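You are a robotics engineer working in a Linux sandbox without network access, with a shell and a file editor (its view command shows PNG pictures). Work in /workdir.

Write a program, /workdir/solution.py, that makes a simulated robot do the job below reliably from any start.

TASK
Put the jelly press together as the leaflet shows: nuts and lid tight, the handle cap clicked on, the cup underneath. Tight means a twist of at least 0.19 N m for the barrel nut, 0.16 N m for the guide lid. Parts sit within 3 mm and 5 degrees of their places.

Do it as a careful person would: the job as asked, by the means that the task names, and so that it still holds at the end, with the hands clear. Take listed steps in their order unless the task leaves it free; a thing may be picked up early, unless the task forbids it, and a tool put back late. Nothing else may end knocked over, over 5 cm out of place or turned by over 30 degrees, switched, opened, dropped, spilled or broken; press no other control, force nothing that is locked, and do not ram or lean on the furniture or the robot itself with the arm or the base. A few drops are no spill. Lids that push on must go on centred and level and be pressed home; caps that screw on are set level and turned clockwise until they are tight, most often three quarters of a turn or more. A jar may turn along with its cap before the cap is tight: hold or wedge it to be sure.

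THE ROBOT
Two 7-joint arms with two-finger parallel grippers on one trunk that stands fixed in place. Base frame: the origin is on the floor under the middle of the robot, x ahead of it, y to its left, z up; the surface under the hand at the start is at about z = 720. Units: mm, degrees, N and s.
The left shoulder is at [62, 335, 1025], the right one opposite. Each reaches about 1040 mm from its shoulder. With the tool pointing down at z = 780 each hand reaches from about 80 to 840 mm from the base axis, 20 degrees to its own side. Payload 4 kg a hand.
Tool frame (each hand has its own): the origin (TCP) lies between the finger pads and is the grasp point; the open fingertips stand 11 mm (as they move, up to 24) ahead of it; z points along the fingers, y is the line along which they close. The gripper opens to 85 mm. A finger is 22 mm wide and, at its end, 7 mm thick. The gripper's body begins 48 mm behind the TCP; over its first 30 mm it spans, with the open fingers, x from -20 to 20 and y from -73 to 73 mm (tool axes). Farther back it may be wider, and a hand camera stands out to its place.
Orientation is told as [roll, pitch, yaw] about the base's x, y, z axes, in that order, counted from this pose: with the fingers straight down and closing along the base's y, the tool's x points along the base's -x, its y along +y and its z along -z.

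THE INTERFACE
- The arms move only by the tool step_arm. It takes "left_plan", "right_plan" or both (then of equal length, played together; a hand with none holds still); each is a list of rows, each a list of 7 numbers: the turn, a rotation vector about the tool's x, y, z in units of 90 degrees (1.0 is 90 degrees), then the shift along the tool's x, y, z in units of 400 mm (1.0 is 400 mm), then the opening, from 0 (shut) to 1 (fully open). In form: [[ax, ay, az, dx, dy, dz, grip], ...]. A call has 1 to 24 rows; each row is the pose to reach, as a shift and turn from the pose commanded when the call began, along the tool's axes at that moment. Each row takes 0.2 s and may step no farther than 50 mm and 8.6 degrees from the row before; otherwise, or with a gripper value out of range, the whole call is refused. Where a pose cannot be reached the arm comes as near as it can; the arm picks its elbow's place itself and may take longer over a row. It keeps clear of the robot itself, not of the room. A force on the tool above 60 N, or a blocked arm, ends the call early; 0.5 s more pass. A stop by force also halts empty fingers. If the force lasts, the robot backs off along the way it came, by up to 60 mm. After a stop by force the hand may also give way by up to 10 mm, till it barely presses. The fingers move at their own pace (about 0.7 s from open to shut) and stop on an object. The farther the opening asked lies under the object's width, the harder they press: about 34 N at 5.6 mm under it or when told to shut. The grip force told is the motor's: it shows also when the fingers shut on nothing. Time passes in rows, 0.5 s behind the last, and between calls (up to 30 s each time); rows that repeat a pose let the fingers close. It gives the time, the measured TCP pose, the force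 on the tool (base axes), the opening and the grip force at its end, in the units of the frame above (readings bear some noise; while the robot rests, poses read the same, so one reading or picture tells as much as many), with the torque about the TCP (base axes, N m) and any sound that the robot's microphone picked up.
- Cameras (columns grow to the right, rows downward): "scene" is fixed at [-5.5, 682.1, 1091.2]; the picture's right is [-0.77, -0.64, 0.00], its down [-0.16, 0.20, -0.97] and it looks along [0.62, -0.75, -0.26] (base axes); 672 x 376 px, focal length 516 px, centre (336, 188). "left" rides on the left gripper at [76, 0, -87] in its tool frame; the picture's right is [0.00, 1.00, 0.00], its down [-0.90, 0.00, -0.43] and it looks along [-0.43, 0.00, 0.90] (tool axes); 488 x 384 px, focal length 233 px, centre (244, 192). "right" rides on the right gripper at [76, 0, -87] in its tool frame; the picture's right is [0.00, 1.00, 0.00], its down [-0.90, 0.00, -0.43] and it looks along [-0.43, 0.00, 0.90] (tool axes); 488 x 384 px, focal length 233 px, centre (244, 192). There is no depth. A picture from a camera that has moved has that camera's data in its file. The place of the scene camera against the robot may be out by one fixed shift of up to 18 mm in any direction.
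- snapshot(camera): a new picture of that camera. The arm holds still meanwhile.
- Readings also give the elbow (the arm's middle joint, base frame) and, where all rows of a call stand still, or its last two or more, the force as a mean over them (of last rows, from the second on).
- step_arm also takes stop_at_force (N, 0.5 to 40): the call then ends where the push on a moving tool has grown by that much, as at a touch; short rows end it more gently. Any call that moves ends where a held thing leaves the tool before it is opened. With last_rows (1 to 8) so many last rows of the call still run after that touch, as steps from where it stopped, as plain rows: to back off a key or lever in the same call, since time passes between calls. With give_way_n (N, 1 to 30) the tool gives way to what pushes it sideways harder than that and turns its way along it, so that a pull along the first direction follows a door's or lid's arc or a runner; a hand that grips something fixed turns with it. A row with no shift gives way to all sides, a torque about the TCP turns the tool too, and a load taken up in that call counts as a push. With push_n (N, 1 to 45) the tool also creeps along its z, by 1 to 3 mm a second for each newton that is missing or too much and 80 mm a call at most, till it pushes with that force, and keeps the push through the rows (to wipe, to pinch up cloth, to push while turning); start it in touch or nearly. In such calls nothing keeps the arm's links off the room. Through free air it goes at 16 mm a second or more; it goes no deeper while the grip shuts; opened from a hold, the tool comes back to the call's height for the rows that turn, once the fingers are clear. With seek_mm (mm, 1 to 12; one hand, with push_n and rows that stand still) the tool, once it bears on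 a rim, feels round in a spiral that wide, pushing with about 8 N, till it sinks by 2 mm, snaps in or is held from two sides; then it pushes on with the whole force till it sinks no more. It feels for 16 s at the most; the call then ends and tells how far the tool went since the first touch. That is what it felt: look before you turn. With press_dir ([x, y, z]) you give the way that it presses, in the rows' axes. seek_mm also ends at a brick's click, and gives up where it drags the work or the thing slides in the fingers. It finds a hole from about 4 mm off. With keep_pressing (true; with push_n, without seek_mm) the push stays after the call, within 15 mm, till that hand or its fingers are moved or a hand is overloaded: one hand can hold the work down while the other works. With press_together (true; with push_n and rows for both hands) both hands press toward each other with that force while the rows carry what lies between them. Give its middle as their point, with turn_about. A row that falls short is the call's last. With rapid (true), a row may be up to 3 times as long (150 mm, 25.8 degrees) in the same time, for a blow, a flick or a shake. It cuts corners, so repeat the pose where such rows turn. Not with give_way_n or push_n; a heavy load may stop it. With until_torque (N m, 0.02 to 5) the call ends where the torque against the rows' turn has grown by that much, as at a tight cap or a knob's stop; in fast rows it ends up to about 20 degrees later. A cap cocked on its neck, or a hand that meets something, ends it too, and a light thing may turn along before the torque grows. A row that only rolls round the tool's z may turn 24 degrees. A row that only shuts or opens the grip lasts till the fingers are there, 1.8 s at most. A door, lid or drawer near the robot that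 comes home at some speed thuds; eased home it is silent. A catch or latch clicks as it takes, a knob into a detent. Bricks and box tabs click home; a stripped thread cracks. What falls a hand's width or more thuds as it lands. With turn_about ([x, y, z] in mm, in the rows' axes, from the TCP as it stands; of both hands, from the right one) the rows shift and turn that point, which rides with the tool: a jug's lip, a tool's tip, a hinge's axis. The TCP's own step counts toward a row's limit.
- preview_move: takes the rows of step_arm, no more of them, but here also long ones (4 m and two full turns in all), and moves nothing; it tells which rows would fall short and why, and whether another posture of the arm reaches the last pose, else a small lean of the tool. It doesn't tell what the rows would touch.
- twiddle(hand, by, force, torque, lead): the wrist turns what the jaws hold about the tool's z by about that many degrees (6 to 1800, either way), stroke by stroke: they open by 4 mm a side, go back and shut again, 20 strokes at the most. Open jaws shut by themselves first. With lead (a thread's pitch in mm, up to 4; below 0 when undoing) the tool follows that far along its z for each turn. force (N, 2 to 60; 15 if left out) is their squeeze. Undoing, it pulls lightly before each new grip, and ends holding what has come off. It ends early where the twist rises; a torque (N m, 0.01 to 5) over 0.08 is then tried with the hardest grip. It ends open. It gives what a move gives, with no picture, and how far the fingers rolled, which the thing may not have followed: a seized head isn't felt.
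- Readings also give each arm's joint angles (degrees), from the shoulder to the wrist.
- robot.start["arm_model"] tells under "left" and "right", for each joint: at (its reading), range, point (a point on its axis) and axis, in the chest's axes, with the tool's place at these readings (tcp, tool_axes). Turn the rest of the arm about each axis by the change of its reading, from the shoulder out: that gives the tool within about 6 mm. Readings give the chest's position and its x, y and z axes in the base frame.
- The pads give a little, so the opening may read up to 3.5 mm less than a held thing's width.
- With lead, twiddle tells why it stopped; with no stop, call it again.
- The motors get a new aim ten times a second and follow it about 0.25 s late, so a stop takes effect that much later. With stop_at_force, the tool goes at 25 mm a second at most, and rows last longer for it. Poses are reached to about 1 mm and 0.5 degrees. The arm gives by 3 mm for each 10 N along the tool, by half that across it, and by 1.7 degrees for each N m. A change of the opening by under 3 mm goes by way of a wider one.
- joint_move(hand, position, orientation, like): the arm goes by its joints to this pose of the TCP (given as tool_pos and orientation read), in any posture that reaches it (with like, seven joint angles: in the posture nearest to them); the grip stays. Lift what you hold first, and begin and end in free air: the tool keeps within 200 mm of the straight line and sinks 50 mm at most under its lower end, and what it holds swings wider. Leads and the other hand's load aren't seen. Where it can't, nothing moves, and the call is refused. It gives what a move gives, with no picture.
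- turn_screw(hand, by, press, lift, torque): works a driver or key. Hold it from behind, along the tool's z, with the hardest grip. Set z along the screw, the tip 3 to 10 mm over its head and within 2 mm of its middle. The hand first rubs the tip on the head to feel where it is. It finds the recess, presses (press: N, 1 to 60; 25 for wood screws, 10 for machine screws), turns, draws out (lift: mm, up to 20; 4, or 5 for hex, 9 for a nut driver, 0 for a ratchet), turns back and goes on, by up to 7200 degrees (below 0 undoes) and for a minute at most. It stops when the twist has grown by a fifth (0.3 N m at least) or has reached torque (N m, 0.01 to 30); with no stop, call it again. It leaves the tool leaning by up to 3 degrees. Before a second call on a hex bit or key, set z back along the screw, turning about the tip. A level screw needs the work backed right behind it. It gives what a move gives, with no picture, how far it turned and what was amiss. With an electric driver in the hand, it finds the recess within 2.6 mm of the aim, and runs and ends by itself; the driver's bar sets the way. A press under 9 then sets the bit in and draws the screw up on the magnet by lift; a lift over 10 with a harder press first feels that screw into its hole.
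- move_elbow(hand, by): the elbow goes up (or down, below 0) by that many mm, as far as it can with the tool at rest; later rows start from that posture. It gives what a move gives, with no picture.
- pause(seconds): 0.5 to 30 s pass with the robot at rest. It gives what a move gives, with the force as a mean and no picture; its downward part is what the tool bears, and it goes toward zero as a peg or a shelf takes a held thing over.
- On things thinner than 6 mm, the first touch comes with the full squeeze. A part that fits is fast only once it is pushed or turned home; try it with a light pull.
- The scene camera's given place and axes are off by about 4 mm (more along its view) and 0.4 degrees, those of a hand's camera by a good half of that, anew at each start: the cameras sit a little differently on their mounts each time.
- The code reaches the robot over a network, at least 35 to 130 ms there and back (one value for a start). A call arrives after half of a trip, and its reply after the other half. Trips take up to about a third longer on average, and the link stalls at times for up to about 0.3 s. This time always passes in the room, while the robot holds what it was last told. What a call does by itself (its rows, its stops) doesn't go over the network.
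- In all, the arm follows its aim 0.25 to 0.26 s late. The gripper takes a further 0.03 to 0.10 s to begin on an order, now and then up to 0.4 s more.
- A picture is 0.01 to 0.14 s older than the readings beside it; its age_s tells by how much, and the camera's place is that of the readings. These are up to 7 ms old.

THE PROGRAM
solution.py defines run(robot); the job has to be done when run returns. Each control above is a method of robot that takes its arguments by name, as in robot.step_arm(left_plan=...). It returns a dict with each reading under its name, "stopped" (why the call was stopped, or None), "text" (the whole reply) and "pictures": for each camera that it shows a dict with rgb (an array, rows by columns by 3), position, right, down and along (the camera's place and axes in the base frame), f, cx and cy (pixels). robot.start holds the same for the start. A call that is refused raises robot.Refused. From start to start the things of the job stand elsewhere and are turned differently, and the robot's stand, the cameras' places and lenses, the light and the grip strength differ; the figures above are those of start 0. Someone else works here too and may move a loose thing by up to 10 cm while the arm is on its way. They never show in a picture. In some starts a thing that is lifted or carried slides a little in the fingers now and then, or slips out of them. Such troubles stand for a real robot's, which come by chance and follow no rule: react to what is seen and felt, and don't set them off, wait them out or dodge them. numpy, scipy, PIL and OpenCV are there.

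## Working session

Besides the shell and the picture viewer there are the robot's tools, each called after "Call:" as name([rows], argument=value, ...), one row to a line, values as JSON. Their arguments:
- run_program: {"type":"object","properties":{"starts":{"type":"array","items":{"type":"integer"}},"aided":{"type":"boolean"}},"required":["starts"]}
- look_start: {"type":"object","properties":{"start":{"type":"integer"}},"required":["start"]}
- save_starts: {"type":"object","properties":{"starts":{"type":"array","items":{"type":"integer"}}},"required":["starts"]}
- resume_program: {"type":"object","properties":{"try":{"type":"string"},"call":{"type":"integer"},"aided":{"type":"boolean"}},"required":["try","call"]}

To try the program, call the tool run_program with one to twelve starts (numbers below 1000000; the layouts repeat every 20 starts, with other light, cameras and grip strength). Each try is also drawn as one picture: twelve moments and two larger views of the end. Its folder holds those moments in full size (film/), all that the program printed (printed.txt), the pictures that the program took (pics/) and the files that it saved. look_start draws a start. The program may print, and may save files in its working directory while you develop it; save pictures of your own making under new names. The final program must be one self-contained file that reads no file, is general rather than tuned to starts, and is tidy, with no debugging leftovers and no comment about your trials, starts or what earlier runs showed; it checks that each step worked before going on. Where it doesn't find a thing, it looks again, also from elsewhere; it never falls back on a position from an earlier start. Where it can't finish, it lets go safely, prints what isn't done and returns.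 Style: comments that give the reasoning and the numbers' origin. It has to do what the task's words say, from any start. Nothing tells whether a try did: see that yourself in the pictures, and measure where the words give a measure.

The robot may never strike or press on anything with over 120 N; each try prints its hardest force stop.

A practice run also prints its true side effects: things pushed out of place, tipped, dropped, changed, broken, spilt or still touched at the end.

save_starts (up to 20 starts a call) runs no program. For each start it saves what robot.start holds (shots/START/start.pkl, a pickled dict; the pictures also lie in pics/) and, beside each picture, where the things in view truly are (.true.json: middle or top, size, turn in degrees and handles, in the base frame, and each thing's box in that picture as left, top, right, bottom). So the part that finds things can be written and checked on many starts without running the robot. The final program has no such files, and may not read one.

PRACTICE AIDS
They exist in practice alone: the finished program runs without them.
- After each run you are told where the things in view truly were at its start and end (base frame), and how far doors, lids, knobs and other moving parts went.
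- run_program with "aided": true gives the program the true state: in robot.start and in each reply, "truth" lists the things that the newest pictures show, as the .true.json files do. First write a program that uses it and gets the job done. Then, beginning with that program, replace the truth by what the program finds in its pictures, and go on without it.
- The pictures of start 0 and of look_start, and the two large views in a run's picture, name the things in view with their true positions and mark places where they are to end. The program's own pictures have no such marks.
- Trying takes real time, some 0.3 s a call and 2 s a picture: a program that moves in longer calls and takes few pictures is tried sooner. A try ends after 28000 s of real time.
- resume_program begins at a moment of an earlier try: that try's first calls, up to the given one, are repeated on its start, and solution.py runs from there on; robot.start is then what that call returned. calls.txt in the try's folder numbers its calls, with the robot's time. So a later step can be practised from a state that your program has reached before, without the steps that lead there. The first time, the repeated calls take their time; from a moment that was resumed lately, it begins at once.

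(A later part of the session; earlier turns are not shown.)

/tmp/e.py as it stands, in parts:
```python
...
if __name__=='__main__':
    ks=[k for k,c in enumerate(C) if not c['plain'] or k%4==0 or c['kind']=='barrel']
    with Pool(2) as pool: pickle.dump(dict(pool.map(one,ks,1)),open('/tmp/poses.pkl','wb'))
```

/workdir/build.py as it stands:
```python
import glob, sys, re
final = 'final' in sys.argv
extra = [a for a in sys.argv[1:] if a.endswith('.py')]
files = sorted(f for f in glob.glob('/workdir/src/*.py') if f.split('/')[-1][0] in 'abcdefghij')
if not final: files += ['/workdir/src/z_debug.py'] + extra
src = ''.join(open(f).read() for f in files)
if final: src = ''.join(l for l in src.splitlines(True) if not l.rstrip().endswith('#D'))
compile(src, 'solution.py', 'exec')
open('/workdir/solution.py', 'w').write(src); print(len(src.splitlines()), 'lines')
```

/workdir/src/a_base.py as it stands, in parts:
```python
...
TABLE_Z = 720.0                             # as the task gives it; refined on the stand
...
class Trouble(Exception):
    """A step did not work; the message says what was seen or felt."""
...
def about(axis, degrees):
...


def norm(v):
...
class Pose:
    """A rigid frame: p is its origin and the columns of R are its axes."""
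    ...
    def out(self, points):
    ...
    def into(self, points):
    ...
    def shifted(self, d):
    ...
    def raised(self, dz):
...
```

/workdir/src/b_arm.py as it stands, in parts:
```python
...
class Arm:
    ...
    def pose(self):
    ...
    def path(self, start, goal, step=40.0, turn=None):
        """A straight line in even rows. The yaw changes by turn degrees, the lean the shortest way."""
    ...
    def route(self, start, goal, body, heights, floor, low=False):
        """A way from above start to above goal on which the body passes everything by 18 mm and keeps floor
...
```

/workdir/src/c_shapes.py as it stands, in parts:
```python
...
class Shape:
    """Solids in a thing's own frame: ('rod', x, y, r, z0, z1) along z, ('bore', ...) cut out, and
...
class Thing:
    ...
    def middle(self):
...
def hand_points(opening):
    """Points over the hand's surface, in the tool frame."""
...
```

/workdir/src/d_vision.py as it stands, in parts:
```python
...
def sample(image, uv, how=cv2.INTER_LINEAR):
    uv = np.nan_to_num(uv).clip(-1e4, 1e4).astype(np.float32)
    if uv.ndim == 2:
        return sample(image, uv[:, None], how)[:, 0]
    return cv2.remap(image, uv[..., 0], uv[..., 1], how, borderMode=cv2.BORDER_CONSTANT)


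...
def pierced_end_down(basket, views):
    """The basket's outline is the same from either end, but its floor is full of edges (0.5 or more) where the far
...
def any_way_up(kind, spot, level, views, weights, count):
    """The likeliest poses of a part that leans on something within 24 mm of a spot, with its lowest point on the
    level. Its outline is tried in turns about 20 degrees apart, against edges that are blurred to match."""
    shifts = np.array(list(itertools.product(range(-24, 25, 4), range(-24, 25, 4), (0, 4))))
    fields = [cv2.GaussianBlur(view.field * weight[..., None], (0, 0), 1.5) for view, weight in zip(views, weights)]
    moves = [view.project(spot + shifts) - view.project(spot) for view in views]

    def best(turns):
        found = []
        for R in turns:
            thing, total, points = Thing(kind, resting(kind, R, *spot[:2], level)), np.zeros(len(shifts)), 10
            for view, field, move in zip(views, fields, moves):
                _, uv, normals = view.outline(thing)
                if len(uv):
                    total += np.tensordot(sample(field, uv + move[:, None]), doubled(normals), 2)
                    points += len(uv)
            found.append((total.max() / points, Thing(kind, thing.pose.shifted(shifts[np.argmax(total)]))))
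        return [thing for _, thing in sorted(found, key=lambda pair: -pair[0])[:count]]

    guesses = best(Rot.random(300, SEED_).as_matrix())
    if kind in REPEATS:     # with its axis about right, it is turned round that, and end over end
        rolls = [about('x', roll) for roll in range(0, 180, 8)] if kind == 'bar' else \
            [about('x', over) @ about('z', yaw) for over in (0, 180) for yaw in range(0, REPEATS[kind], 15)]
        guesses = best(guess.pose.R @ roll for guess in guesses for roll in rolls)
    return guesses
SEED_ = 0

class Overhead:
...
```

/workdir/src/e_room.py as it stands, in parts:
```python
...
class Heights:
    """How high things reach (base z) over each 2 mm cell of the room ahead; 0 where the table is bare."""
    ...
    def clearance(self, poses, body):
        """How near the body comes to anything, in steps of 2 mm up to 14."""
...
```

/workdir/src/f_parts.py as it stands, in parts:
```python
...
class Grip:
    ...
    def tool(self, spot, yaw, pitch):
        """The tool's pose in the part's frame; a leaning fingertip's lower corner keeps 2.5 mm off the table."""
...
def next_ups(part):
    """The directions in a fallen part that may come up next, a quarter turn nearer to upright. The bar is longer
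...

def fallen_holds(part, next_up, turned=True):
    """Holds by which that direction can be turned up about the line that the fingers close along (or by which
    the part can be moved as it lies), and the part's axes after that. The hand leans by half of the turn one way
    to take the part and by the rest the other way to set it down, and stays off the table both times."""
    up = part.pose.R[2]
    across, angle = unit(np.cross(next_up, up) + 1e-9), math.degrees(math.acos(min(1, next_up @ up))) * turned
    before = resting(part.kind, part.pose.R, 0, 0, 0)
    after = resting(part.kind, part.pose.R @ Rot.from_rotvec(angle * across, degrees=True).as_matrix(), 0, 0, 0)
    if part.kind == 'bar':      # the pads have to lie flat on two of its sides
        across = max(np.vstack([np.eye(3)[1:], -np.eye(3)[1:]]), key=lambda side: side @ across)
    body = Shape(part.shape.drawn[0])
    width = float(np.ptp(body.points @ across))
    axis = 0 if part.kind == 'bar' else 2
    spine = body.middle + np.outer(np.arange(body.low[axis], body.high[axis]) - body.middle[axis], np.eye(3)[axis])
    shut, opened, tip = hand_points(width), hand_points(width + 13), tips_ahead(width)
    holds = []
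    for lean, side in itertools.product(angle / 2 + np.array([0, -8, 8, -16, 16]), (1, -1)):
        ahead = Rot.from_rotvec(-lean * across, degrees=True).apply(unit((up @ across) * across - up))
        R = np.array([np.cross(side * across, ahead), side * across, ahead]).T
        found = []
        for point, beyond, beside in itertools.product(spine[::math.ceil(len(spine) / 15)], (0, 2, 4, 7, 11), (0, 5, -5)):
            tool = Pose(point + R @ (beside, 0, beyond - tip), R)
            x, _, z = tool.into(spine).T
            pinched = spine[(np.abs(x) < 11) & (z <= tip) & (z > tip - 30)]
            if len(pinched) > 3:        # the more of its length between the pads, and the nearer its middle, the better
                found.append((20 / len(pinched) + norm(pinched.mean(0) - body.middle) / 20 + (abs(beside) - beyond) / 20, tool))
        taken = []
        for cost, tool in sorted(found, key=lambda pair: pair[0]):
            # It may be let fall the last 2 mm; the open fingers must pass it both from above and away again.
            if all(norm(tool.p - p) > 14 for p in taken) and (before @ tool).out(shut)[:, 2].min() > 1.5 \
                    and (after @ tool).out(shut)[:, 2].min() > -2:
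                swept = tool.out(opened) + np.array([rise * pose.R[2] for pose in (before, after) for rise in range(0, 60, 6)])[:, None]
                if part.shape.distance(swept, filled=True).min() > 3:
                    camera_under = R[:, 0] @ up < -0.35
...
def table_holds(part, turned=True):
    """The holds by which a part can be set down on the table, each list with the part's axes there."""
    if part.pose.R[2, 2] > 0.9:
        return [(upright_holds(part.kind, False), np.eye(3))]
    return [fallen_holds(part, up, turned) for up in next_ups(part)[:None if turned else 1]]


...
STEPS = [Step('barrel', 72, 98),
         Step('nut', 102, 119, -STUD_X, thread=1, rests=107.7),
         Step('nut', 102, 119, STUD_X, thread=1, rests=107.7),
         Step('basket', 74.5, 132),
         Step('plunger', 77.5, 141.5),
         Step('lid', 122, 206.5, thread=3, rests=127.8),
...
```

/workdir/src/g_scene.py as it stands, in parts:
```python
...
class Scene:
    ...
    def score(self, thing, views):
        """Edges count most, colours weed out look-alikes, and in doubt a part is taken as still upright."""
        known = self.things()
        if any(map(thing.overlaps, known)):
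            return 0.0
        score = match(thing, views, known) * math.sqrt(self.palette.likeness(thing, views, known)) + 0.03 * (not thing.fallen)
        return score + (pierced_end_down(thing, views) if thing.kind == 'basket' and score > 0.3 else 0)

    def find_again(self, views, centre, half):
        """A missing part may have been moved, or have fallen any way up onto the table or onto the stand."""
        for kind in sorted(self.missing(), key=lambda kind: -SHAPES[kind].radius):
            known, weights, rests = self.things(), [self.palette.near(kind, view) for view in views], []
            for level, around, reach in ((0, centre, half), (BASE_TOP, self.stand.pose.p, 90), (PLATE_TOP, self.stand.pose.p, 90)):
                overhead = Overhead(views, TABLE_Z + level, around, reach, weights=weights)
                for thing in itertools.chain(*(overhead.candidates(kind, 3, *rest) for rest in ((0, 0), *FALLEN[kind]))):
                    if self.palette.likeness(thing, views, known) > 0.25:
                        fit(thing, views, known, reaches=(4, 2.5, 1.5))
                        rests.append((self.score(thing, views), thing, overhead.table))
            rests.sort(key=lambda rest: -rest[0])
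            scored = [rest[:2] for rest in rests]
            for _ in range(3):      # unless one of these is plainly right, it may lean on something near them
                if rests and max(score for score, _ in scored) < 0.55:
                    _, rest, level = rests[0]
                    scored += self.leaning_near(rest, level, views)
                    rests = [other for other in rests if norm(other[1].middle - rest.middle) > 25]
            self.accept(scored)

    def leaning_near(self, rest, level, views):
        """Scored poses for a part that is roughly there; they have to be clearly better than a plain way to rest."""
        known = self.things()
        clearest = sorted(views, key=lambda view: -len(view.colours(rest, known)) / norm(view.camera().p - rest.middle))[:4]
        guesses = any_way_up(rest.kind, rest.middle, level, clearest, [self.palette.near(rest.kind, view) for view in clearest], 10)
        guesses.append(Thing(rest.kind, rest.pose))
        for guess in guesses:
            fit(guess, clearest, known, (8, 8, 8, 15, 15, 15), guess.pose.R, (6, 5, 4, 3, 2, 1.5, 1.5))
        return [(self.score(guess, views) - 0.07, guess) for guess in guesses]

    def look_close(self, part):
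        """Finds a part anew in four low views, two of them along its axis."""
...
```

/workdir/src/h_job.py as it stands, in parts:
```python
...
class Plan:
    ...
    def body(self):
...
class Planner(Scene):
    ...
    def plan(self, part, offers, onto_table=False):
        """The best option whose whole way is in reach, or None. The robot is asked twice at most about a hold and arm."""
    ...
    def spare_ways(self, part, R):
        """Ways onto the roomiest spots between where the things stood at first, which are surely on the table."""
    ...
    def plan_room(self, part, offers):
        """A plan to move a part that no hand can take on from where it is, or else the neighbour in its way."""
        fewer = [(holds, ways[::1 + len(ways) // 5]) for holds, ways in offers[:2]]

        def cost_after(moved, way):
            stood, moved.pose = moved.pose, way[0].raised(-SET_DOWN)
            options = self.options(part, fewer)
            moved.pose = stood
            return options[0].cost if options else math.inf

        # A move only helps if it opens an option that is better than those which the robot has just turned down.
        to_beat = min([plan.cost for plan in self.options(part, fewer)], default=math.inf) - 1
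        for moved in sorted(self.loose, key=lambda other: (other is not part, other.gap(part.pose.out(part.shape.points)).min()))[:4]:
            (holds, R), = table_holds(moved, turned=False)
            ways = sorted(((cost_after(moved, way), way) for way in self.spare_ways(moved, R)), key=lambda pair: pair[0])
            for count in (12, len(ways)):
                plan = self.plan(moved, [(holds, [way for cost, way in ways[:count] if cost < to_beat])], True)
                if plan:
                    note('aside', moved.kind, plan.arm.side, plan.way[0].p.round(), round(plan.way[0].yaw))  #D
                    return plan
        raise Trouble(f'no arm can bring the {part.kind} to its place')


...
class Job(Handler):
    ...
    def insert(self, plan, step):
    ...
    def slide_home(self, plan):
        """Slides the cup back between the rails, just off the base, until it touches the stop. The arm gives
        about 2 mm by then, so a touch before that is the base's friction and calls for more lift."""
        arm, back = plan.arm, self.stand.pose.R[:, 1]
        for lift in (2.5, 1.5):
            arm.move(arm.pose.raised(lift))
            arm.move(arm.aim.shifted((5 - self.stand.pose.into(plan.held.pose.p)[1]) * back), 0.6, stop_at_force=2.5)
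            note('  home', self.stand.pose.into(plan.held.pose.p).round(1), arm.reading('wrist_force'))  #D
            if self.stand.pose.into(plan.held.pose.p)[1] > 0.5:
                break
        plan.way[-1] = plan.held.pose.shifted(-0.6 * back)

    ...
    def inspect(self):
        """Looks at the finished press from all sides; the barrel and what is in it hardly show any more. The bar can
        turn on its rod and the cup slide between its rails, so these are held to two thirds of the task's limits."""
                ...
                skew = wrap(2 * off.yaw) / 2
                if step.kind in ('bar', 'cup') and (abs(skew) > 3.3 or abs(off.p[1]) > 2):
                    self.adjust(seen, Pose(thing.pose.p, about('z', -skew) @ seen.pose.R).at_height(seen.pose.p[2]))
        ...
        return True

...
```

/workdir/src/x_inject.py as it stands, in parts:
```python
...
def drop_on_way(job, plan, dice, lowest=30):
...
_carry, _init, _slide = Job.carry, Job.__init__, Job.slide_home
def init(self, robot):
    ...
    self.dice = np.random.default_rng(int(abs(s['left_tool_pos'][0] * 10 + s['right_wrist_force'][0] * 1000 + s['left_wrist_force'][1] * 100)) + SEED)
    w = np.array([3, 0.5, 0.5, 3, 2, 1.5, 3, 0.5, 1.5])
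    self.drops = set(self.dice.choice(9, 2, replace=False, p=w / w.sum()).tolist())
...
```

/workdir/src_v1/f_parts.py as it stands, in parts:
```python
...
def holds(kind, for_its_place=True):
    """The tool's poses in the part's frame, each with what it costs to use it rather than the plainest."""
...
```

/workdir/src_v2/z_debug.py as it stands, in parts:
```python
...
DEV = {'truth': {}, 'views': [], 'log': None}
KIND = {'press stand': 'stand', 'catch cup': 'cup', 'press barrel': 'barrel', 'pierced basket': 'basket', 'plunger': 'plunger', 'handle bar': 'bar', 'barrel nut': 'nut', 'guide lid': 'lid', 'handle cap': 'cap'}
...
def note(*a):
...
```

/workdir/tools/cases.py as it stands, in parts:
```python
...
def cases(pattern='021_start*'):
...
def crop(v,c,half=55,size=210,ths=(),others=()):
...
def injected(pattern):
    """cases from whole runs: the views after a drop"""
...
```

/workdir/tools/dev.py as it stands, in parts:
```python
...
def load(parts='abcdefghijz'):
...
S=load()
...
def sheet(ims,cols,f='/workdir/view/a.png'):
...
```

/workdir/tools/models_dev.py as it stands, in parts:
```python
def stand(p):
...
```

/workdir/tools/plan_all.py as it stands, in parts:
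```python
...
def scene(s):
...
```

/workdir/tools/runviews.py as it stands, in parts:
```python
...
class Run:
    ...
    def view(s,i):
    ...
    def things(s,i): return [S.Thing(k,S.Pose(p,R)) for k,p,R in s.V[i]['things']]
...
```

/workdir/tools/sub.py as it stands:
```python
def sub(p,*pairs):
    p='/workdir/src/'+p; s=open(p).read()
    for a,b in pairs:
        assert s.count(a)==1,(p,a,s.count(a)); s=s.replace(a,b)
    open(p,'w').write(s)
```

```bash
cd /workdir && cat > /tmp/ed.py <<'EOF'
import sys; sys.path.insert(0,'tools')
from sub import sub
sub('d_vision.py',('Rot.random(300, SEED_)','Rot.random(300, 0)'),('SEED_ = 0\n','\n'))
sub('g_scene.py',
('''            for _ in range(3):      # unless one of these is plainly right, it may lean on something near them
                if rests and max(score for score, _ in scored) < 0.55:
''','''            for enough in (0.75, 0.45, 0.45):       # unless one of these is plainly right, it may lean on something near them
                if rests and max(score for score, _ in scored) < enough:
'''),
('''guess.pose.R, (6, 5, 4, 3, 2, 1.5, 1.5))
        return [(self.score(guess, views) - 0.07, guess)''','''guess.pose.R, (6, 5, 4, 3, 2, 1.5, 1.5))
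            if guess.kind == 'bar' and guess.pose.R[2, 2] < 0:      # either face of it may be its top
                guess.pose = guess.pose @ Pose(2 * guess.shape.middle, about('x', 180))
        return [(self.score(guess, views) - 0.06, guess)'''),
('''        return score + (pierced_end_down(thing, views) if thing.kind == 'basket' and score > 0.3 else 0)''',
'''        return score * (1 + 2 * pierced_end_down(thing, views)) if thing.kind == 'basket' and score > 0.3 else score'''))
EOF
python3 /tmp/ed.py; cat tools/plan_all.py; sed -i "s/ks=\[k for k,c in enumerate(C) if not c\['plain'\] or k%4==0 or c\['kind'\]=='barrel'\]/ks=[k for k,c in enumerate(C) if c['truth']['tilt']>3 or c['truth']['foot_top_z'][0]>725]/" /tmp/e.py; OMP_NUM_THREADS=1 OPENBLAS_NUM_THREADS=1 python3 /tmp/e.py 2>&1 | sed 's/np.float64//; s/np.float32//; s/  */ /g' | paste - - | cut -c1-170
```

```text
import sys; sys.path.insert(0,'/workdir/tools')
from dev import *
class FakeRobot:
    class Refused(Exception): pass
    def __init__(s,st): s.start=st
    def preview_move(s,**k): return {'text':'ok'}
def setpose(job,arm,P):
    arm.aim=P; job.link.last=dict(job.link.last); L=job.link.last
    L[arm.side+'_tool_pos']=P.p; L[arm.side+'_orientation']=S.Rot.from_matrix(P.R@S.TOOL_DOWN).as_euler('xyz',degrees=True)
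    L[arm.side+'_joint angles']=[0,10,0,80,0,80]+[arm.sign*arm.roll_at(P)]
def scene(s):
    st=pickle.load(open(f'/workdir/shots/{s}/start.pkl','rb')); T={}
    for c in ['scene','left','right']:
        for t in json.load(open(f'/workdir/shots/{s}/pics/000_{c}.true.json'))['things']: T[(t['name'],tuple(t['centre']))]=t
    T=list(T.values())
    if s in STARTS: T+=pickle.load(open(f'/workdir/runs/011_start{s}/truth.pkl','rb'))
    th=things(T); job=S.Job(FakeRobot(st)); job.stand=[t for t in th if t.kind=='stand'][0]; job.loose=[t for t in th if t.kind!='stand']
    for a in job.arms: setpose(job,a,S.tool_pose((440,480*a.sign,1080),-90*a.sign))
    job.use=lambda arm:None; job.first_spots=np.array([t.middle for t in job.things()]); job.log=[]
    def sd(p): p.part.pose=p.way[0].raised(-S.SET_DOWN); job.log.append(f'[aside {p.part.kind} {p.arm.side} {p.part.pose.p[:2].round()} {p.part.pose.yaw:.0f}]')

    job.sd=sd; lf=[t for t in T if t['name']=='leaflet' and abs(t['centre'][1])<300]
    if lf:
        foot=S.upright(*lf[0]['centre'][:2],720,lf[0]['yaw']); foot=S.Pose(foot.out((0,-99,0)),foot.R)
        xy=np.dstack(np.meshgrid(np.arange(601)*2.,np.arange(601)*2.-600,)+(np.zeros((601,601)),)); x,y,_=np.moveaxis(foot.into(xy),-1,0)
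        m=(y>0)&(abs(x)<260); job.room.grid[m]=720+np.minimum(1.73*y[m],275)
    return job,bool(lf)
if __name__=='__main__':
  for s in map(int,sys.argv[1:] or range(20)):
    job,lf=scene(s); out=[]; t0=time.time()
    for step in S.STEPS:
        parts=[p for p in job.loose if p.kind==step.kind]
        part=min(parts,key=lambda p:S.norm(p.pose.p-step.place(job.stand.pose).p))
        try:
            ways=job.offers(part,step); pl=job.plan(part,ways)
            if not pl: job.sd(job.plan_room(part,ways)); out.append(job.log[-1]); pl=job.plan(part,ways)
            g=pl.tool(part.pose)
            cl=S.Heights(job.room,job.things(part)).clearance([g],S.hand_points(pl.hold.opening))[0]
            out.append(f"{step.kind[:4]}:{pl.arm.side[0].upper()}{np.degrees(np.arcsin(g.R[2,0])):+.0f}"+(f"/c{cl:.0f}" if cl<14 else '')+('/side' if step.kind=='cup' and S.norm(pl.way[0].p-pl.way[1].p)>100 else ''))
            for a in job.arms: setpose(job,a,pl.tool(pl.way[-1]).raised(40) if a is pl.arm else S.tool_pose((440,480*a.sign,1080),-90*a.sign))
        except S.Trouble as e: out.append(step.kind.upper()+':NONE')
        job.loose.remove(part); job.built.append(S.Thing(step.kind,step.place(job.stand.pose)))
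    print(s,'' if lf else '(no leaflet)',' '.join(out),f'{time.time()-t0:.0f}s',flush=True)
0bar6 tilt 180 got 0 0.8 [-0. 0. 0.] [0.45] 4s	0basket3 tilt 90 got 90 0.52 [-0. -0. -1.] [0.5] 7s
1basket3 tilt 90 got 90 0.51 [ 1. -0. -1.] [0.5] 9s	1plunger4 tilt 0 got 0 0.62 [ 0. -0. 0.] [0.14] 16s
1bar6 tilt 153 got 26 0.57 [-0. 0. -1.] [0.48] 11s	1cap7 tilt 0 got 0 0.46 [-1. 0. 0.] [0.28] 5s
12cap7 tilt 180 got 0 0.77 [0. 1. 0.] [0.72] 3s	12bar6 tilt 169 got 11 0.69 [-0. 0. -0.] [0.44] 11s
14nut1 tilt 180 got 180 0.34 [ 1. 1. -1.] [0.09] 11s	14nut2 tilt 0 got 0 0.66 [ 0. -0. 0.] [0.58] 7s
14lid5 tilt 0 got 0 0.81 [-0. -0. 0.] [0.4] 11s	14bar6 tilt 0 got 0 0.74 [ 1. -0. 0.] [0.43] 10s
14cup8 tilt 91 got 90 0.52 [ 0. -0. 0.] [0.38] 29s	14cap7 NONE
18plunger4 tilt 0 got 0 0.4 [-1. 0. 0.] [0.12] 29s	18cap7 tilt 0 got 0 0.5 [0. 1. 0.] [0.21] 5s
18lid5 tilt 167 got 168 0.7 [-1. -0. 0.] [0.55] 18s	2basket3 tilt 0 got 0 1.04 [0. 0. 0.] [0.44] 5s
19cup8 tilt 90 got 90 0.61 [-1. -1. 0.] [0.47] 30s	2plunger4 tilt 98 got 98 0.39 [-0. -1. -0.] [0.12] 23s
3nut1 tilt 0 got 0 0.6 [-0. 0. 0.] [0.29] 7s	3basket3 tilt 90 got 90 0.5 [-1. 1. 0.] [0.48] 7s
3plunger4 tilt 109 got 109 0.31 [3. 0. 1.] [0.13] 21s	3lid5 tilt 73 got 66 0.39 [ 4. 54. -80.] [0.26] 28s
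3cup8 tilt 0 got 0 0.77 [-1. -0. 0.] [0.58] 15s	4nut1 tilt 180 got 180 0.4 [ 1. 0. -1.] [0.34] 13s
5basket3 tilt 90 got 90 0.53 [ 0. -0. -1.] [0.53] 8s	5cap7 tilt 86 got 0 0.77 [ 2. 0. -2.] [0.49] 2s
7plunger4 tilt 98 got 98 0.48 [ 1. 1. -0.] [0.15] 15s	5plunger4 tilt 98 got 98 0.43 [-0. -0. -0.] [0.33] 18s
7bar6 tilt 90 got 90 0.78 [-0. 0. 0.] [0.78] 3s	9cap7 tilt 0 got 0 0.59 [-1. -0. 0.] [0.32] 5s
9bar6 tilt 90 got 90 0.73 [-0. 0. 0.] [0.73] 9s	22s12basket tilt 90 got 90 0.69 [ 0. -1. 0.] [0.65] 6s
22s11bar tilt 12 got 12 0.59 [-0. -0. -0.] [0.4] 11s	22s2plunger tilt 101 got 101 0.43 [ 0. 1. -0.] [0.22] 20s
22s28barrel tilt 0 got 0 0.62 [-0. 0. 0.] [0.43] 46s	22s13barrel tilt 140 got 139 0.34 [ 0. 1. -1.] [0.24] 74s
22s4basket tilt 91 got 88 0.81 [1. 0. 1.] [0.59] 5s	22s3lid tilt 15 got 16 0.68 [ 0. 0. -0.] [0.54] 16s
22s9lid tilt 8 got 8 0.71 [-0. 0. -0.] [0.48] 15s	20s0basket tilt 0 got 0 0.84 [ 0. -1. 0.] [0.56] 4s
22s5barrel tilt 72 got 72 0.41 [-0. -1. 0.] [0.3] 78s	20s28barrel tilt 90 got 90 0.38 [-0. 0. -1.] [0.32] 78s
```

```bash
cd /workdir && cat > tools/plan_fallen.py <<'EOF'
import sys; sys.path.insert(0,'/workdir/tools')
from cases import *
import plan_all
from multiprocessing import Pool
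cv2.setNumThreads(1)
C={c['name']:c for c in cases()+injected('022_*')+injected('020_*')}; poses=pickle.load(open('/tmp/poses.pkl','rb'))
def one(name):
    c=C[name]; r=c['run']; t0=time.time(); job,_=plan_all.scene(int(r.d.split('start')[-1])%20); th=r.things(c['views'][0])
    job.stand=th[0]; job.built=[t for t in th[1:] if t.pose.p[2]>730]; job.loose=[t for t in th[1:] if t.pose.p[2]<=730]
    part=S.Thing(c['kind'],S.Pose(*poses[name])); job.loose.append(part); job.missing=lambda:['bar']*0
    job.carrying_way=lambda plan,start,heights=None: plan.arm.route(start,plan.tool(plan.way[0]),plan.body(),heights,20,low=True)
    step=[s for s in S.STEPS if s.kind==c['kind']][0]; out=[]
    try:
        for _ in range(6):
            offers=job.offers(part,step); pl=job.plan(part,offers,part.fallen); how='turn'
            if pl and not part.fallen: out.append('PUT%s'%pl.arm.side[0]); break
            if not pl: pl=job.plan_room(part,offers); how='aside '+pl.part.kind
            g=pl.tool(pl.part.pose); pl.part.pose=pl.way[0].raised(-10)
            out.append('%s %s lean%.0f cost%.0f->%.0f;'%(how,pl.arm.side[0],np.degrees(np.arccos(-g.R[2,2])),pl.cost,np.degrees(np.arccos(pl.part.pose.R[2,2].clip(-1,1)))))
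    except S.Trouble as e: out.append('NONE')
    print(name,c['truth']['tilt'],job.stand.pose.into(c['truth']['centre']).round(),*out,'%.0fs'%(time.time()-t0),flush=True)
if __name__=='__main__':
    with Pool(2) as pool: pool.map(one,[n for n in poses if poses[n] and (len(sys.argv)<2 or n in sys.argv)],1)
EOF
OMP_NUM_THREADS=1 OPENBLAS_NUM_THREADS=1 python3 tools/plan_fallen.py 2>&1 | sed 's/  */ /g'
```

```text
0bar6 180 [ -6. -112. 7.] PUTl 0s
1basket3 90 [ -46. -113. 22.] turn r lean45 cost6->0; PUTl 1s
0basket3 90 [-125. -142. 22.] turn r lean29 cost17->0; PUTl 1s
1plunger4 0 [ 54. 72. 161.] PUTr 1s
1bar6 153 [-44. -67. 21.] turn r lean26 cost12->0; PUTl 1s
12bar6 169 [-65. -94. 16.] turn r lean11 cost5->0; PUTl 1s
12cap7 180 [ -80. -172. 8.] PUTl 0s
14nut1 180 [-62. -62. 22.] turn l lean53 cost13->90; aside nut l lean0 cost6->90; turn l lean45 cost7->0; PUTl 5s
14nut2 0 [ 65. 27. 105.] PUTr 0s
14lid5 0 [ 69. 40. 113.] PUTr 0s
14bar6 0 [ 17. -32. 104.] PUTr 0s
14cup8 91 [ 147. -150. 21.] turn r lean53 cost10->0; PUTl 1s
1cap7 0 [ 21. -19. 22.] NONE 32s
18lid5 167 [105. 92. 18.] aside lid r lean8 cost7->168; turn l lean39 cost4->90; turn l lean45 cost4->0; PUTr 6s
18cap7 0 [-19. 51. 105.] PUTl 0s
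19cup8 90 [ 40. -182. 21.] turn l lean45 cost8->0; PUTr 2s
2basket3 0 [-64. -62. 47.] PUTl 0s
2plunger4 98 [184. 61. 12.] turn r lean33 cost18->0; PUTr 1s
3nut1 0 [-52. 40. 105.] PUTr 1s
3basket3 90 [139. 148. 21.] aside basket r lean0 cost5->90; turn l lean45 cost5->0; PUTl 7s
3plunger4 109 [-230. 17. 1.] turn r lean62 cost7->0; PUTr 1s
18plunger4 0 [-5. -2. 78.] NONE 54s
3cup8 0 [ 63. 10. 118.] PUTl 0s
4nut1 180 [ 16. -114. 8.] turn r lean37 cost21->90; turn l lean29 cost15->0; PUTr 2s
3lid5 73 [ 3. 2. 114.] NONE 15s
5basket3 90 [212. -10. 22.] turn l lean37 cost15->0; PUTl 1s
5cap7 86 [110. -74. 10.] PUTr 0s
5plunger4 98 [157. 119. 12.] turn l lean49 cost14->0; PUTl 1s
7bar6 90 [ -32. -139. 9.] turn l lean45 cost7->90; turn r lean45 cost6->0; PUTl 2s
9bar6 90 [ 2. -162. 9.] turn r lean37 cost8->90; turn l lean45 cost6->0; PUTl 2s
9cap7 0 [-34. -57. 22.] PUTr 0s
22s11bar 12 [-33. -26. 106.] turn l lean12 cost11->0; PUTl 1s
22s12basket 90 [-263. -200. 21.] turn r lean37 cost8->0; PUTl 1s
7plunger4 98 [145. 95. 12.] NONE 13s
22s2plunger 101 [214. -24. 8.] turn r lean58 cost8->0; PUTr 1s
22s28barrel 0 [-35. 6. 127.] PUTl 0s
/workdir/tools/plan_fallen.py:19: RuntimeWarning: invalid value encountered in arccos
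 out.append('%s %s lean%.0f cost%.0f->%.0f;'%(how,pl.arm.side[0],np.degrees(np.arccos(-g.R[2,2])),pl.cost,np.degrees(np.arccos(pl.part.pose.R[2,2].clip(-1,1)))))
22s3lid 15 [-84. -88. 23.] turn r lean10 cost7->0; PUTr 1s
22s13barrel 140 [-196. 102. 38.] turn l lean24 cost5->90; aside barrel l leannan cost5->90; turn l lean29 cost8->0; PUTl 11s
/workdir/tools/plan_fallen.py:19: RuntimeWarning: invalid value encountered in arccos
 out.append('%s %s lean%.0f cost%.0f->%.0f;'%(how,pl.arm.side[0],np.degrees(np.arccos(-g.R[2,2])),pl.cost,np.degrees(np.arccos(pl.part.pose.R[2,2].clip(-1,1)))))
22s4basket 91 [-221. -231. 21.] aside basket r leannan cost6->88; turn l lean44 cost4->0; PUTl 7s
22s9lid 8 [ 72. 7. 115.] turn r lean8 cost4->0; PUTl 1s
20s0basket 0 [-75. -60. 47.] PUTl 0s
20s28barrel 90 [-172. 88. 25.] turn l lean45 cost6->0; PUTl 2s
22s5barrel 72 [ 5. -90. 32.] aside barrel l lean8 cost7->72; turn l lean28 cost6->0; PUTl 11s
```

```bash
cd /workdir && cat > /tmp/w.py <<'EOF'
import sys; sys.path.insert(0,'/workdir/tools'); sys.argv=['x']
from plan_fallen import *
name='7plunger4'; c=C[name]; r=c['run']; job,_=plan_all.scene(7); th=r.things(c['views'][0])
job.stand=th[0]; job.built=[t for t in th[1:] if t.pose.p[2]>730]; job.loose=[t for t in th[1:] if t.pose.p[2]<=730]
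part=S.Thing(c['kind'],S.Pose(*poses[name])); job.loose.append(part); print(part.pose.p.round(),part.pose.R[:,2].round(2),[(t.kind,t.middle.round()) for t in job.things()])
for turned in (True,False):
    (holds,R),=S.table_holds(part,turned); H=S.Heights(job.room,job.things(part))
    g=[part.pose@h.tool for h in holds]; print(len(holds),H.clearance(g,S.hand_points(holds[0].opening)),[round(float(h.tool.p[2])) for h in holds],holds[0].width)
i=c['views'][1]; sheet([crop(r.view(j),c['truth']['centre'],110,280) for j in range(i,i+4)],4)
EOF
python3 /tmp/w.py
```

```text
[541. -80. 740.] [ 0.7  -0.7  -0.13] [('stand', array([500.,  18., 782.])), ('lid', array([ 576., -155.,  736.])), ('bar', array([351.,  -7., 727.])), ('cap', array([ 421., -172.,  728.])), ('cup', array([ 329., -124.,  741.])), ('plunger', array([ 586., -125.,  732.])), ('barrel', array([490.,  18., 822.])), ('nut', array([490.,  83., 835.])), ('nut', array([490., -47., 835.])), ('basket', array([490.,  18., 829.]))]
6 [0. 0. 0. 0. 0. 0.] [23, 25, 21, 23, 18, 24] 36.500000013717354
20 [0. 0. 0. 0. 0. 0. 0. 0. 0. 0. 0. 0. 0. 0. 0. 0. 0. 0. 0. 0.] [2, 12, 2, 12, 0, 11, 0, 11, 4, 15, 4, 15, -1, 13, -1, 13, 6, 17, 6, 17] 36.500000013717354
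```

View /workdir/view/a.png

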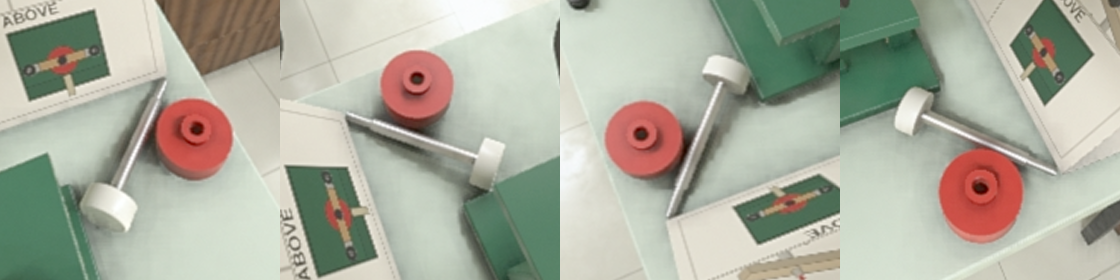

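```bash
cd /workdir && cat > /tmp/ed.py <<'EOF'
import sys; sys.path.insert(0,'tools')
from sub import sub
sub('f_parts.py',
('def fallen_holds(part, next_up, turned=True):','def fallen_holds(part, body, next_up, turned):'),
('"""Holds by which that direction','"""Holds on that piece of the part by which that direction'),
('''    body = Shape(part.shape.drawn[0])
''',''),
('norm(pinched.mean(0) - body.middle) / 20','norm(pinched.mean(0) - part.shape.core.mean(0)) / 20'),
('''    return [fallen_holds(part, up, turned) for up in next_ups(part)[:None if turned else 1]]
''','''    bodies = [Shape(solid) for solid in part.shape.drawn[:2 if part.kind == 'plunger' else 1]]      # its head or its rod
    return [fallen_holds(part, body, up, turned) for body in bodies for up in next_ups(part)[:None if turned else 1]]
'''))
sub('h_job.py',
('''            (holds, R), = table_holds(moved, turned=False)
            ways = sorted(((cost_after(moved, way), way) for way in self.spare_ways(moved, R)), key=lambda pair: pair[0])
            for count in (12, len(ways)):
                plan = self.plan(moved, [(holds, [way for cost, way in ways[:count] if cost < to_beat])], True)
''','''            lists, (R, *_) = zip(*table_holds(moved, turned=False))
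            ways = sorted(((cost_after(moved, way), way) for way in self.spare_ways(moved, R)), key=lambda pair: pair[0])
            for count in (12, len(ways)):
                plan = self.plan(moved, [(holds, [way for cost, way in ways[:count] if cost < to_beat]) for holds in lists], True)
'''))
EOF
python3 /tmp/ed.py; OMP_NUM_THREADS=1 OPENBLAS_NUM_THREADS=1 python3 tools/plan_fallen.py 7plunger4 5plunger4 2plunger4 22s2plunger 3plunger4 2>&1 | sed 's/  */ /g'; python3 tools/plan_all.py | cut -c1-150; for s in 0 2 3 7 28; do echo == $s; python3 tools/lg.py 022_start$s | grep -E "DROP|TROUB|aside|home|SLIDE|seated cup|seated bar|found.*tilt" | cut -c1-120; done
```

```text
3plunger4 109 [-230. 17. 1.] turn r lean62 cost7->0; PUTr 1s
2plunger4 98 [184. 61. 12.] turn r lean33 cost18->0; PUTr 1s
5plunger4 98 [157. 119. 12.] turn l lean33 cost13->0; PUTl 1s
22s2plunger 101 [214. -24. 8.] turn r lean58 cost9->0; PUTr 1s
7plunger4 98 [145. 95. 12.] aside plunger r lean0 cost24->98; turn l lean49 cost6->0; PUTl 8s
0  barr:L+0 nut:L+10 nut:L+0 bask:L+0 plun:L+0 lid:L+0 bar:L+0 cap:L+20 cup:L-14 3s
1  barr:L-10 nut:L+0 nut:L+0 bask:L+0 plun:R+0 lid:R+0 bar:L+0 cap:L+0 [aside cup left [327.  31.] 120] cup:R-14 6s
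2  barr:L+0 nut:L+0 nut:L-10 bask:L+0 plun:L+0 lid:L+0 bar:R+0 cap:L+10/c10 cup:R-14 3s
3  barr:L+0 nut:L+0 nut:L+0 bask:L+0 plun:L+0 lid:R+0 bar:L+0 cap:L+0 cup:L-8/side 3s
4  barr:L+0/c12 nut:L+0/c12 nut:L+0 bask:R+0 plun:R+0 lid:R+0 bar:R+0 cap:R+0 cup:R-14 3s
5  barr:L+0 nut:L+0 nut:L+0 bask:L+0 plun:L+0 lid:L+0 bar:L+0 cap:R+0 cup:L-14 3s
6 (no leaflet) barr:L+0 nut:L+0 nut:L+0 bask:L+0 plun:L+0 lid:R-10 bar:R+0 cap:R+0 cup:L-14 4s
7  barr:L+0 nut:L+0 nut:L+0 bask:L+0 plun:L+0 lid:R+0 bar:L+0 cap:L+0 cup:R-8/c8 3s
8  barr:L+0 nut:R+0 nut:L+0 bask:L+0 plun:L+0 lid:L+0 bar:R-10 cap:R+0 cup:R-8 3s
9  barr:L+0 nut:L-10 nut:L+10/c12 bask:L+0 plun:L+0 lid:L+0 bar:L+0 cap:L+0 cup:R-14 2s
10 (no leaflet) barr:L+0 nut:R-10/c10 nut:R+0 bask:R+0 plun:R+0 lid:R+0 bar:R+0 cap:R+0 cup:R-14 3s
11  barr:R+20 nut:L+0 nut:L+0 bask:L+0 plun:L+20 lid:L+0 bar:L+0 cap:L+0 cup:R-14 3s
12  barr:L+0 nut:L+0/c12 nut:L+0 bask:L+0 plun:L+0 lid:L+0 bar:L+0 cap:L+0 cup:L-14 3s
13  barr:L+0 nut:L+0 nut:L+0 bask:L+0 plun:L+0 lid:R+20/c12 bar:L+0 cap:L+0 cup:L-14 3s
14  barr:L+0 nut:L+0 nut:R-10 bask:R+0 plun:R+0 lid:R+0 bar:R+0 cap:R+0 cup:L-14 4s
15  barr:L+0 nut:L+0 nut:L+10 bask:L+0 plun:L+0 lid:R+0 bar:R+0 cap:L-10 cup:L-14 3s
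16  barr:L+0 nut:L+0 nut:L+0 bask:L+0 plun:L+0 lid:R+0 bar:R-30/c2 cap:L-10/c12 cup:L-14 3s
17  barr:L+0 nut:L+0 nut:L+0 bask:L+0 plun:L+0 lid:R+0 bar:R+0 cap:R+0 cup:R-14 3s
18  barr:L+0 nut:L+0/c8 nut:L+10 bask:L+0 plun:L+0 lid:R+0 bar:R+0 cap:R+10 cup:L-14 3s
19  barr:L+0 nut:L+0 nut:L+0 bask:L+0 plun:L+20 lid:R+0 bar:R+10 cap:L+0 cup:R-14 3s
== 0
p15  142 seated barrel 0.63 like 0.59 [ 0.3 0. 72. ] 0.3 err[-0.1 0.6 0. ] yaw0.4
p25  476 DROP basket 1 of 14 from [-135. -115. 38.]
p25  476 TROUBLE dropped
p38  566 DROP plunger 1 of 17 from [-98. 125. 56.]
p38  566 TROUBLE dropped
p57  776 seated bar 0.72 like 0.83 [ -0. 0.3 182.9] -0.1 err[ 0.2 -0.1 -0.1] yaw0.0 tilt1
p64  852 home [ 0.2 2.2 15.8] [-0.9 -1.1 -0.3]
p65  860 seated cup 0.52 like 0.83 [ 0.1 1.9 14.1] 0.3 err[ 1.1 -0.4 0.1] yaw0.3
p69  877 seated bar 0.73 like 0.76 [ -0.2 0.4 183.1] 0.1 err[0.3 0.1 0.1] yaw0.2 tilt1
p69  877 seated cup 0.63 like 0.58 [ 0.1 1.2 13.9] 0.3 err[ 0.4 -0.3 -0.1] yaw0.3
== 2
p15  130 seated barrel 0.72 like 0.59 [ 0.2 0.7 72.2] 0.1 err[0.4 0.2 0.2] yaw-0.3
p29  688 DROP plunger 8 of 14 from [ 65. -11. 158.]
p29  688 TROUBLE dropped
p32  706 found plunger 0.36 [471. -76. 740.] axis [-0.06 -0.98 -0.19] err[ 0.4 0.8 -0.2] tilt101 next [(0.14, [0.0, 0.0,
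p36  736 found plunger 0.37 [470. -77. 740.] axis [-0.06 -0.98 -0.2 ] err[-0.1 0.2 -0.7] tilt101 next [(0.08, [0.0, 1.0,
p52  986 DROP bar 11 of 20 from [-26. -86. 164.]
p52  986 TROUBLE dropped
p55  1007 seated bar 0.05 like 0.03 [ -0.1 0.1 183.1] 75.0 err[108.9 -32.6 183.1] yaw27.6
p63  1067 seated bar 0.72 like 0.88 [ -0.3 -0.4 182.9] -0.2 err[-0.7 -0.3 -0.1] yaw0.4 tilt1
p70  1171 home [-0.5 1.5 15.7] [ 0. -1.4 -1. ]
p71  1178 seated cup 0.6 like 0.82 [-0.1 1.8 14. ] 0.6 err[ 0.8 -0.1 0. ] yaw0.1
p75  1194 seated bar 0.66 like 0.78 [ -0.4 -0. 183.1] 0.6 err[-0.3 -0.3 0.1] yaw1.1 tilt2
p75  1194 seated cup 0.61 like 0.55 [-0.1 1.4 14.1] -0.0 err[0.4 0.2 0.1] yaw-0.5
== 3
p13  120 DROP barrel 0 of 13 from [185. 17. 39.]
p13  120 TROUBLE dropped
p16  139 seated barrel 0.01 like 0.11 [-0.1 0. 72. ] 0.2 err[ 30.6 -183.6 72. ] yaw-79.4
p24  244 seated barrel 0.59 like 0.61 [ 0. 0.2 72. ] -0.0 err[-0.5 -0.5 0. ] yaw0.5
p42  722 TROUBLE the lid is no longer where it was
p51  801 DROP lid 5 of 16 from [-71. -71. 123.]
p51  801 TROUBLE dropped
p54  820 found lid 0.67 [668. -59. 728.] axis [ 0.27 -0.07 0.96] err[ 0. 0.4 -0.1] tilt15 next [(0.53, [0.0, -0.0, -1.0]
p58  856 found lid 0.64 [668. -59. 727.] axis [ 0.26 -0.07 0.96] err[ 0.1 0.4 -0.7] tilt15 next [(0.52, [-0.4, 0.0, -0.9
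p72  1043 seated bar 0.64 like 0.83 [ 0.3 0.2 182.9] 0.2 err[ 0.4 0.7 -0.1] yaw-0.3
p79  1147 home [-0.3 1.8 16.4] [1.2 0. 0.7]
p80  1154 seated cup 0.42 like 0.85 [-0.1 1. 14.1] -0.2 err[0.3 0.3 0.1] yaw-0.7
p84  1173 seated bar 0.66 like 0.9 [ 0.2 0.5 183. ] 0.3 err[ 0.2 0.6 -0. ] yaw-0.2 tilt2
p84  1173 seated cup 0.54 like 0.61 [ 0. 1.3 14. ] -0.3 err[-0. 0.3 -0. ] yaw-0.8
== 7
p15  135 seated barrel 0.64 like 0.45 [-0.1 0.3 72. ] -0.3 err[ 0.3 0.5 -0. ] yaw-0.2
p25  462 DROP basket 3 of 14 from [-105. -108. 63.]
p25  462 TROUBLE dropped
p46  700 DROP bar 6 of 15 from [ 13. -74. 169.]
p46  700 TROUBLE dropped
p49  716 seated bar 0.06 like 0.0 [ -0. 0.2 183. ] 149.7 err[ 96.2 17.4 183. ] yaw-60.3
p57  786 seated bar 0.66 like 0.85 [ 0.1 0.2 183. ] -0.2 err[ 0.2 -0.7 0. ] yaw-0.2 tilt2
p64  847 seated cup 0.05 like 0.0 [ 0. 0.7 14. ] -0.5 err[101. 77.5 14. ] yaw141.6
p68  910 aside cup left [ 319. -124. 730.] 127
p73  981 home [ 1.2 0.9 15.7] [-0.1 -0.7 -0.9]
p74  988 seated cup 0.67 like 0.85 [ 0.5 1.7 14. ] 0.7 err[ 1. 0.5 -0. ] yaw0.8
p78  1004 seated bar 0.68 like 0.83 [ -0.2 0.5 183.2] 0.2 err[ 0.5 -0.5 0.2] yaw0.3 tilt2
p78  1004 seated cup 0.64 like 0.58 [ 0.3 1.3 14. ] 0.8 err[ 0.6 0.6 -0. ] yaw0.9
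== 28
p13  131 DROP barrel 15 of 18 from [-11. 6. 137.]
p13  131 TROUBLE dropped
p16  148 seated barrel 0.04 like 0.31 [ 0.1 -0.2 71.9] -0.2 err[ -6.6 -35. -25.1] yaw-34.2
p24  257 seated barrel 0.56 like 0.56 [ 0.4 0.1 72. ] 1.0 err[-0.3 -0.4 -0. ] yaw-0.0
p49  745 DROP lid 17 of 20 from [ 10. 0. 223.]
p49  745 TROUBLE dropped
p64  937 seated bar 0.69 like 0.85 [ -0.1 0.2 183. ] -0.0 err[-0.2 0.2 -0. ] yaw-0.0 tilt2
p71  1014 home [ 0.7 2. 16. ] [-0.3 0. -0.7]
p72  1021 seated cup 0.59 like 0.84 [ 0.1 2.1 14.1] 1.5 err[ 1. -0.7 0.1] yaw1.5
p76  1036 seated bar 0.63 like 0.82 [ -0.2 0.3 183.1] 0.4 err[-0.1 0.3 0.1] yaw0.4 tilt2
p76  1036 seated cup 0.54 like 0.56 [ 0.2 0.5 14.1] 1.1 err[-0.6 -0.7 0.1] yaw1.1
```

```bash
cd /workdir && cat > /tmp/ed.py <<'EOF'
import sys; sys.path.insert(0,'tools')
from sub import sub
sub('h_job.py',('shifted(-0.6 * back)','shifted(-1.0 * back)'),('abs(off.p[1]) > 2','off.p[1] < -2'))
s=open('src/x_inject.py').read(); s=s[:s.index("    w = np.array([3")]+'''    self.drops = {0: 1 + (self.dice.random() < .5), 3: 2, 4: 2, 6: 2, 5: self.dice.random() < .4, 8: self.dice.random() < .4, 1: self.dice.random() < .2, 7: self.dice.random() < .2}
    self.short = self.dice.random() < 0.5
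def carry(self, plan):
    if self.drops.get(self.done) and plan.part.kind == STEPS[self.done].kind and plan.way[0].p[2] > TABLE_Z + 20 and not plan.part.fallen:
        self.drops[self.done] -= 1; drop_on_way(self, plan, self.dice); self.reset = True
        raise Trouble('dropped')
    _carry(self, plan)
def slide_home(self, plan):
    if self.short: note('NO SLIDE')
    else: _slide(self, plan)
_sort = Job.sort_out
class Floor(Exception): pass
def sort_out(self, *a):
    _sort(self, *a)
    if any(t['centre'][2] < 600 for k, v in DEV['truth'].items() if k in KIND for t in v): note('FLOOR'); raise Floor
_work = Job.work
def work(self):
    try: return _work(self)
    except Floor: print('floor'); return False
Job.carry, Job.__init__, Job.slide_home, Job.sort_out, Job.work = carry, init, slide_home, sort_out, work
SEED = 1
'''
open('src/x_inject.py','w').write(s)
EOF
python3 /tmp/ed.py; python3 build.py src/x_inject.py; rm -rf src_v3; cp -r src src_v3
```

```text
1840 lines
```

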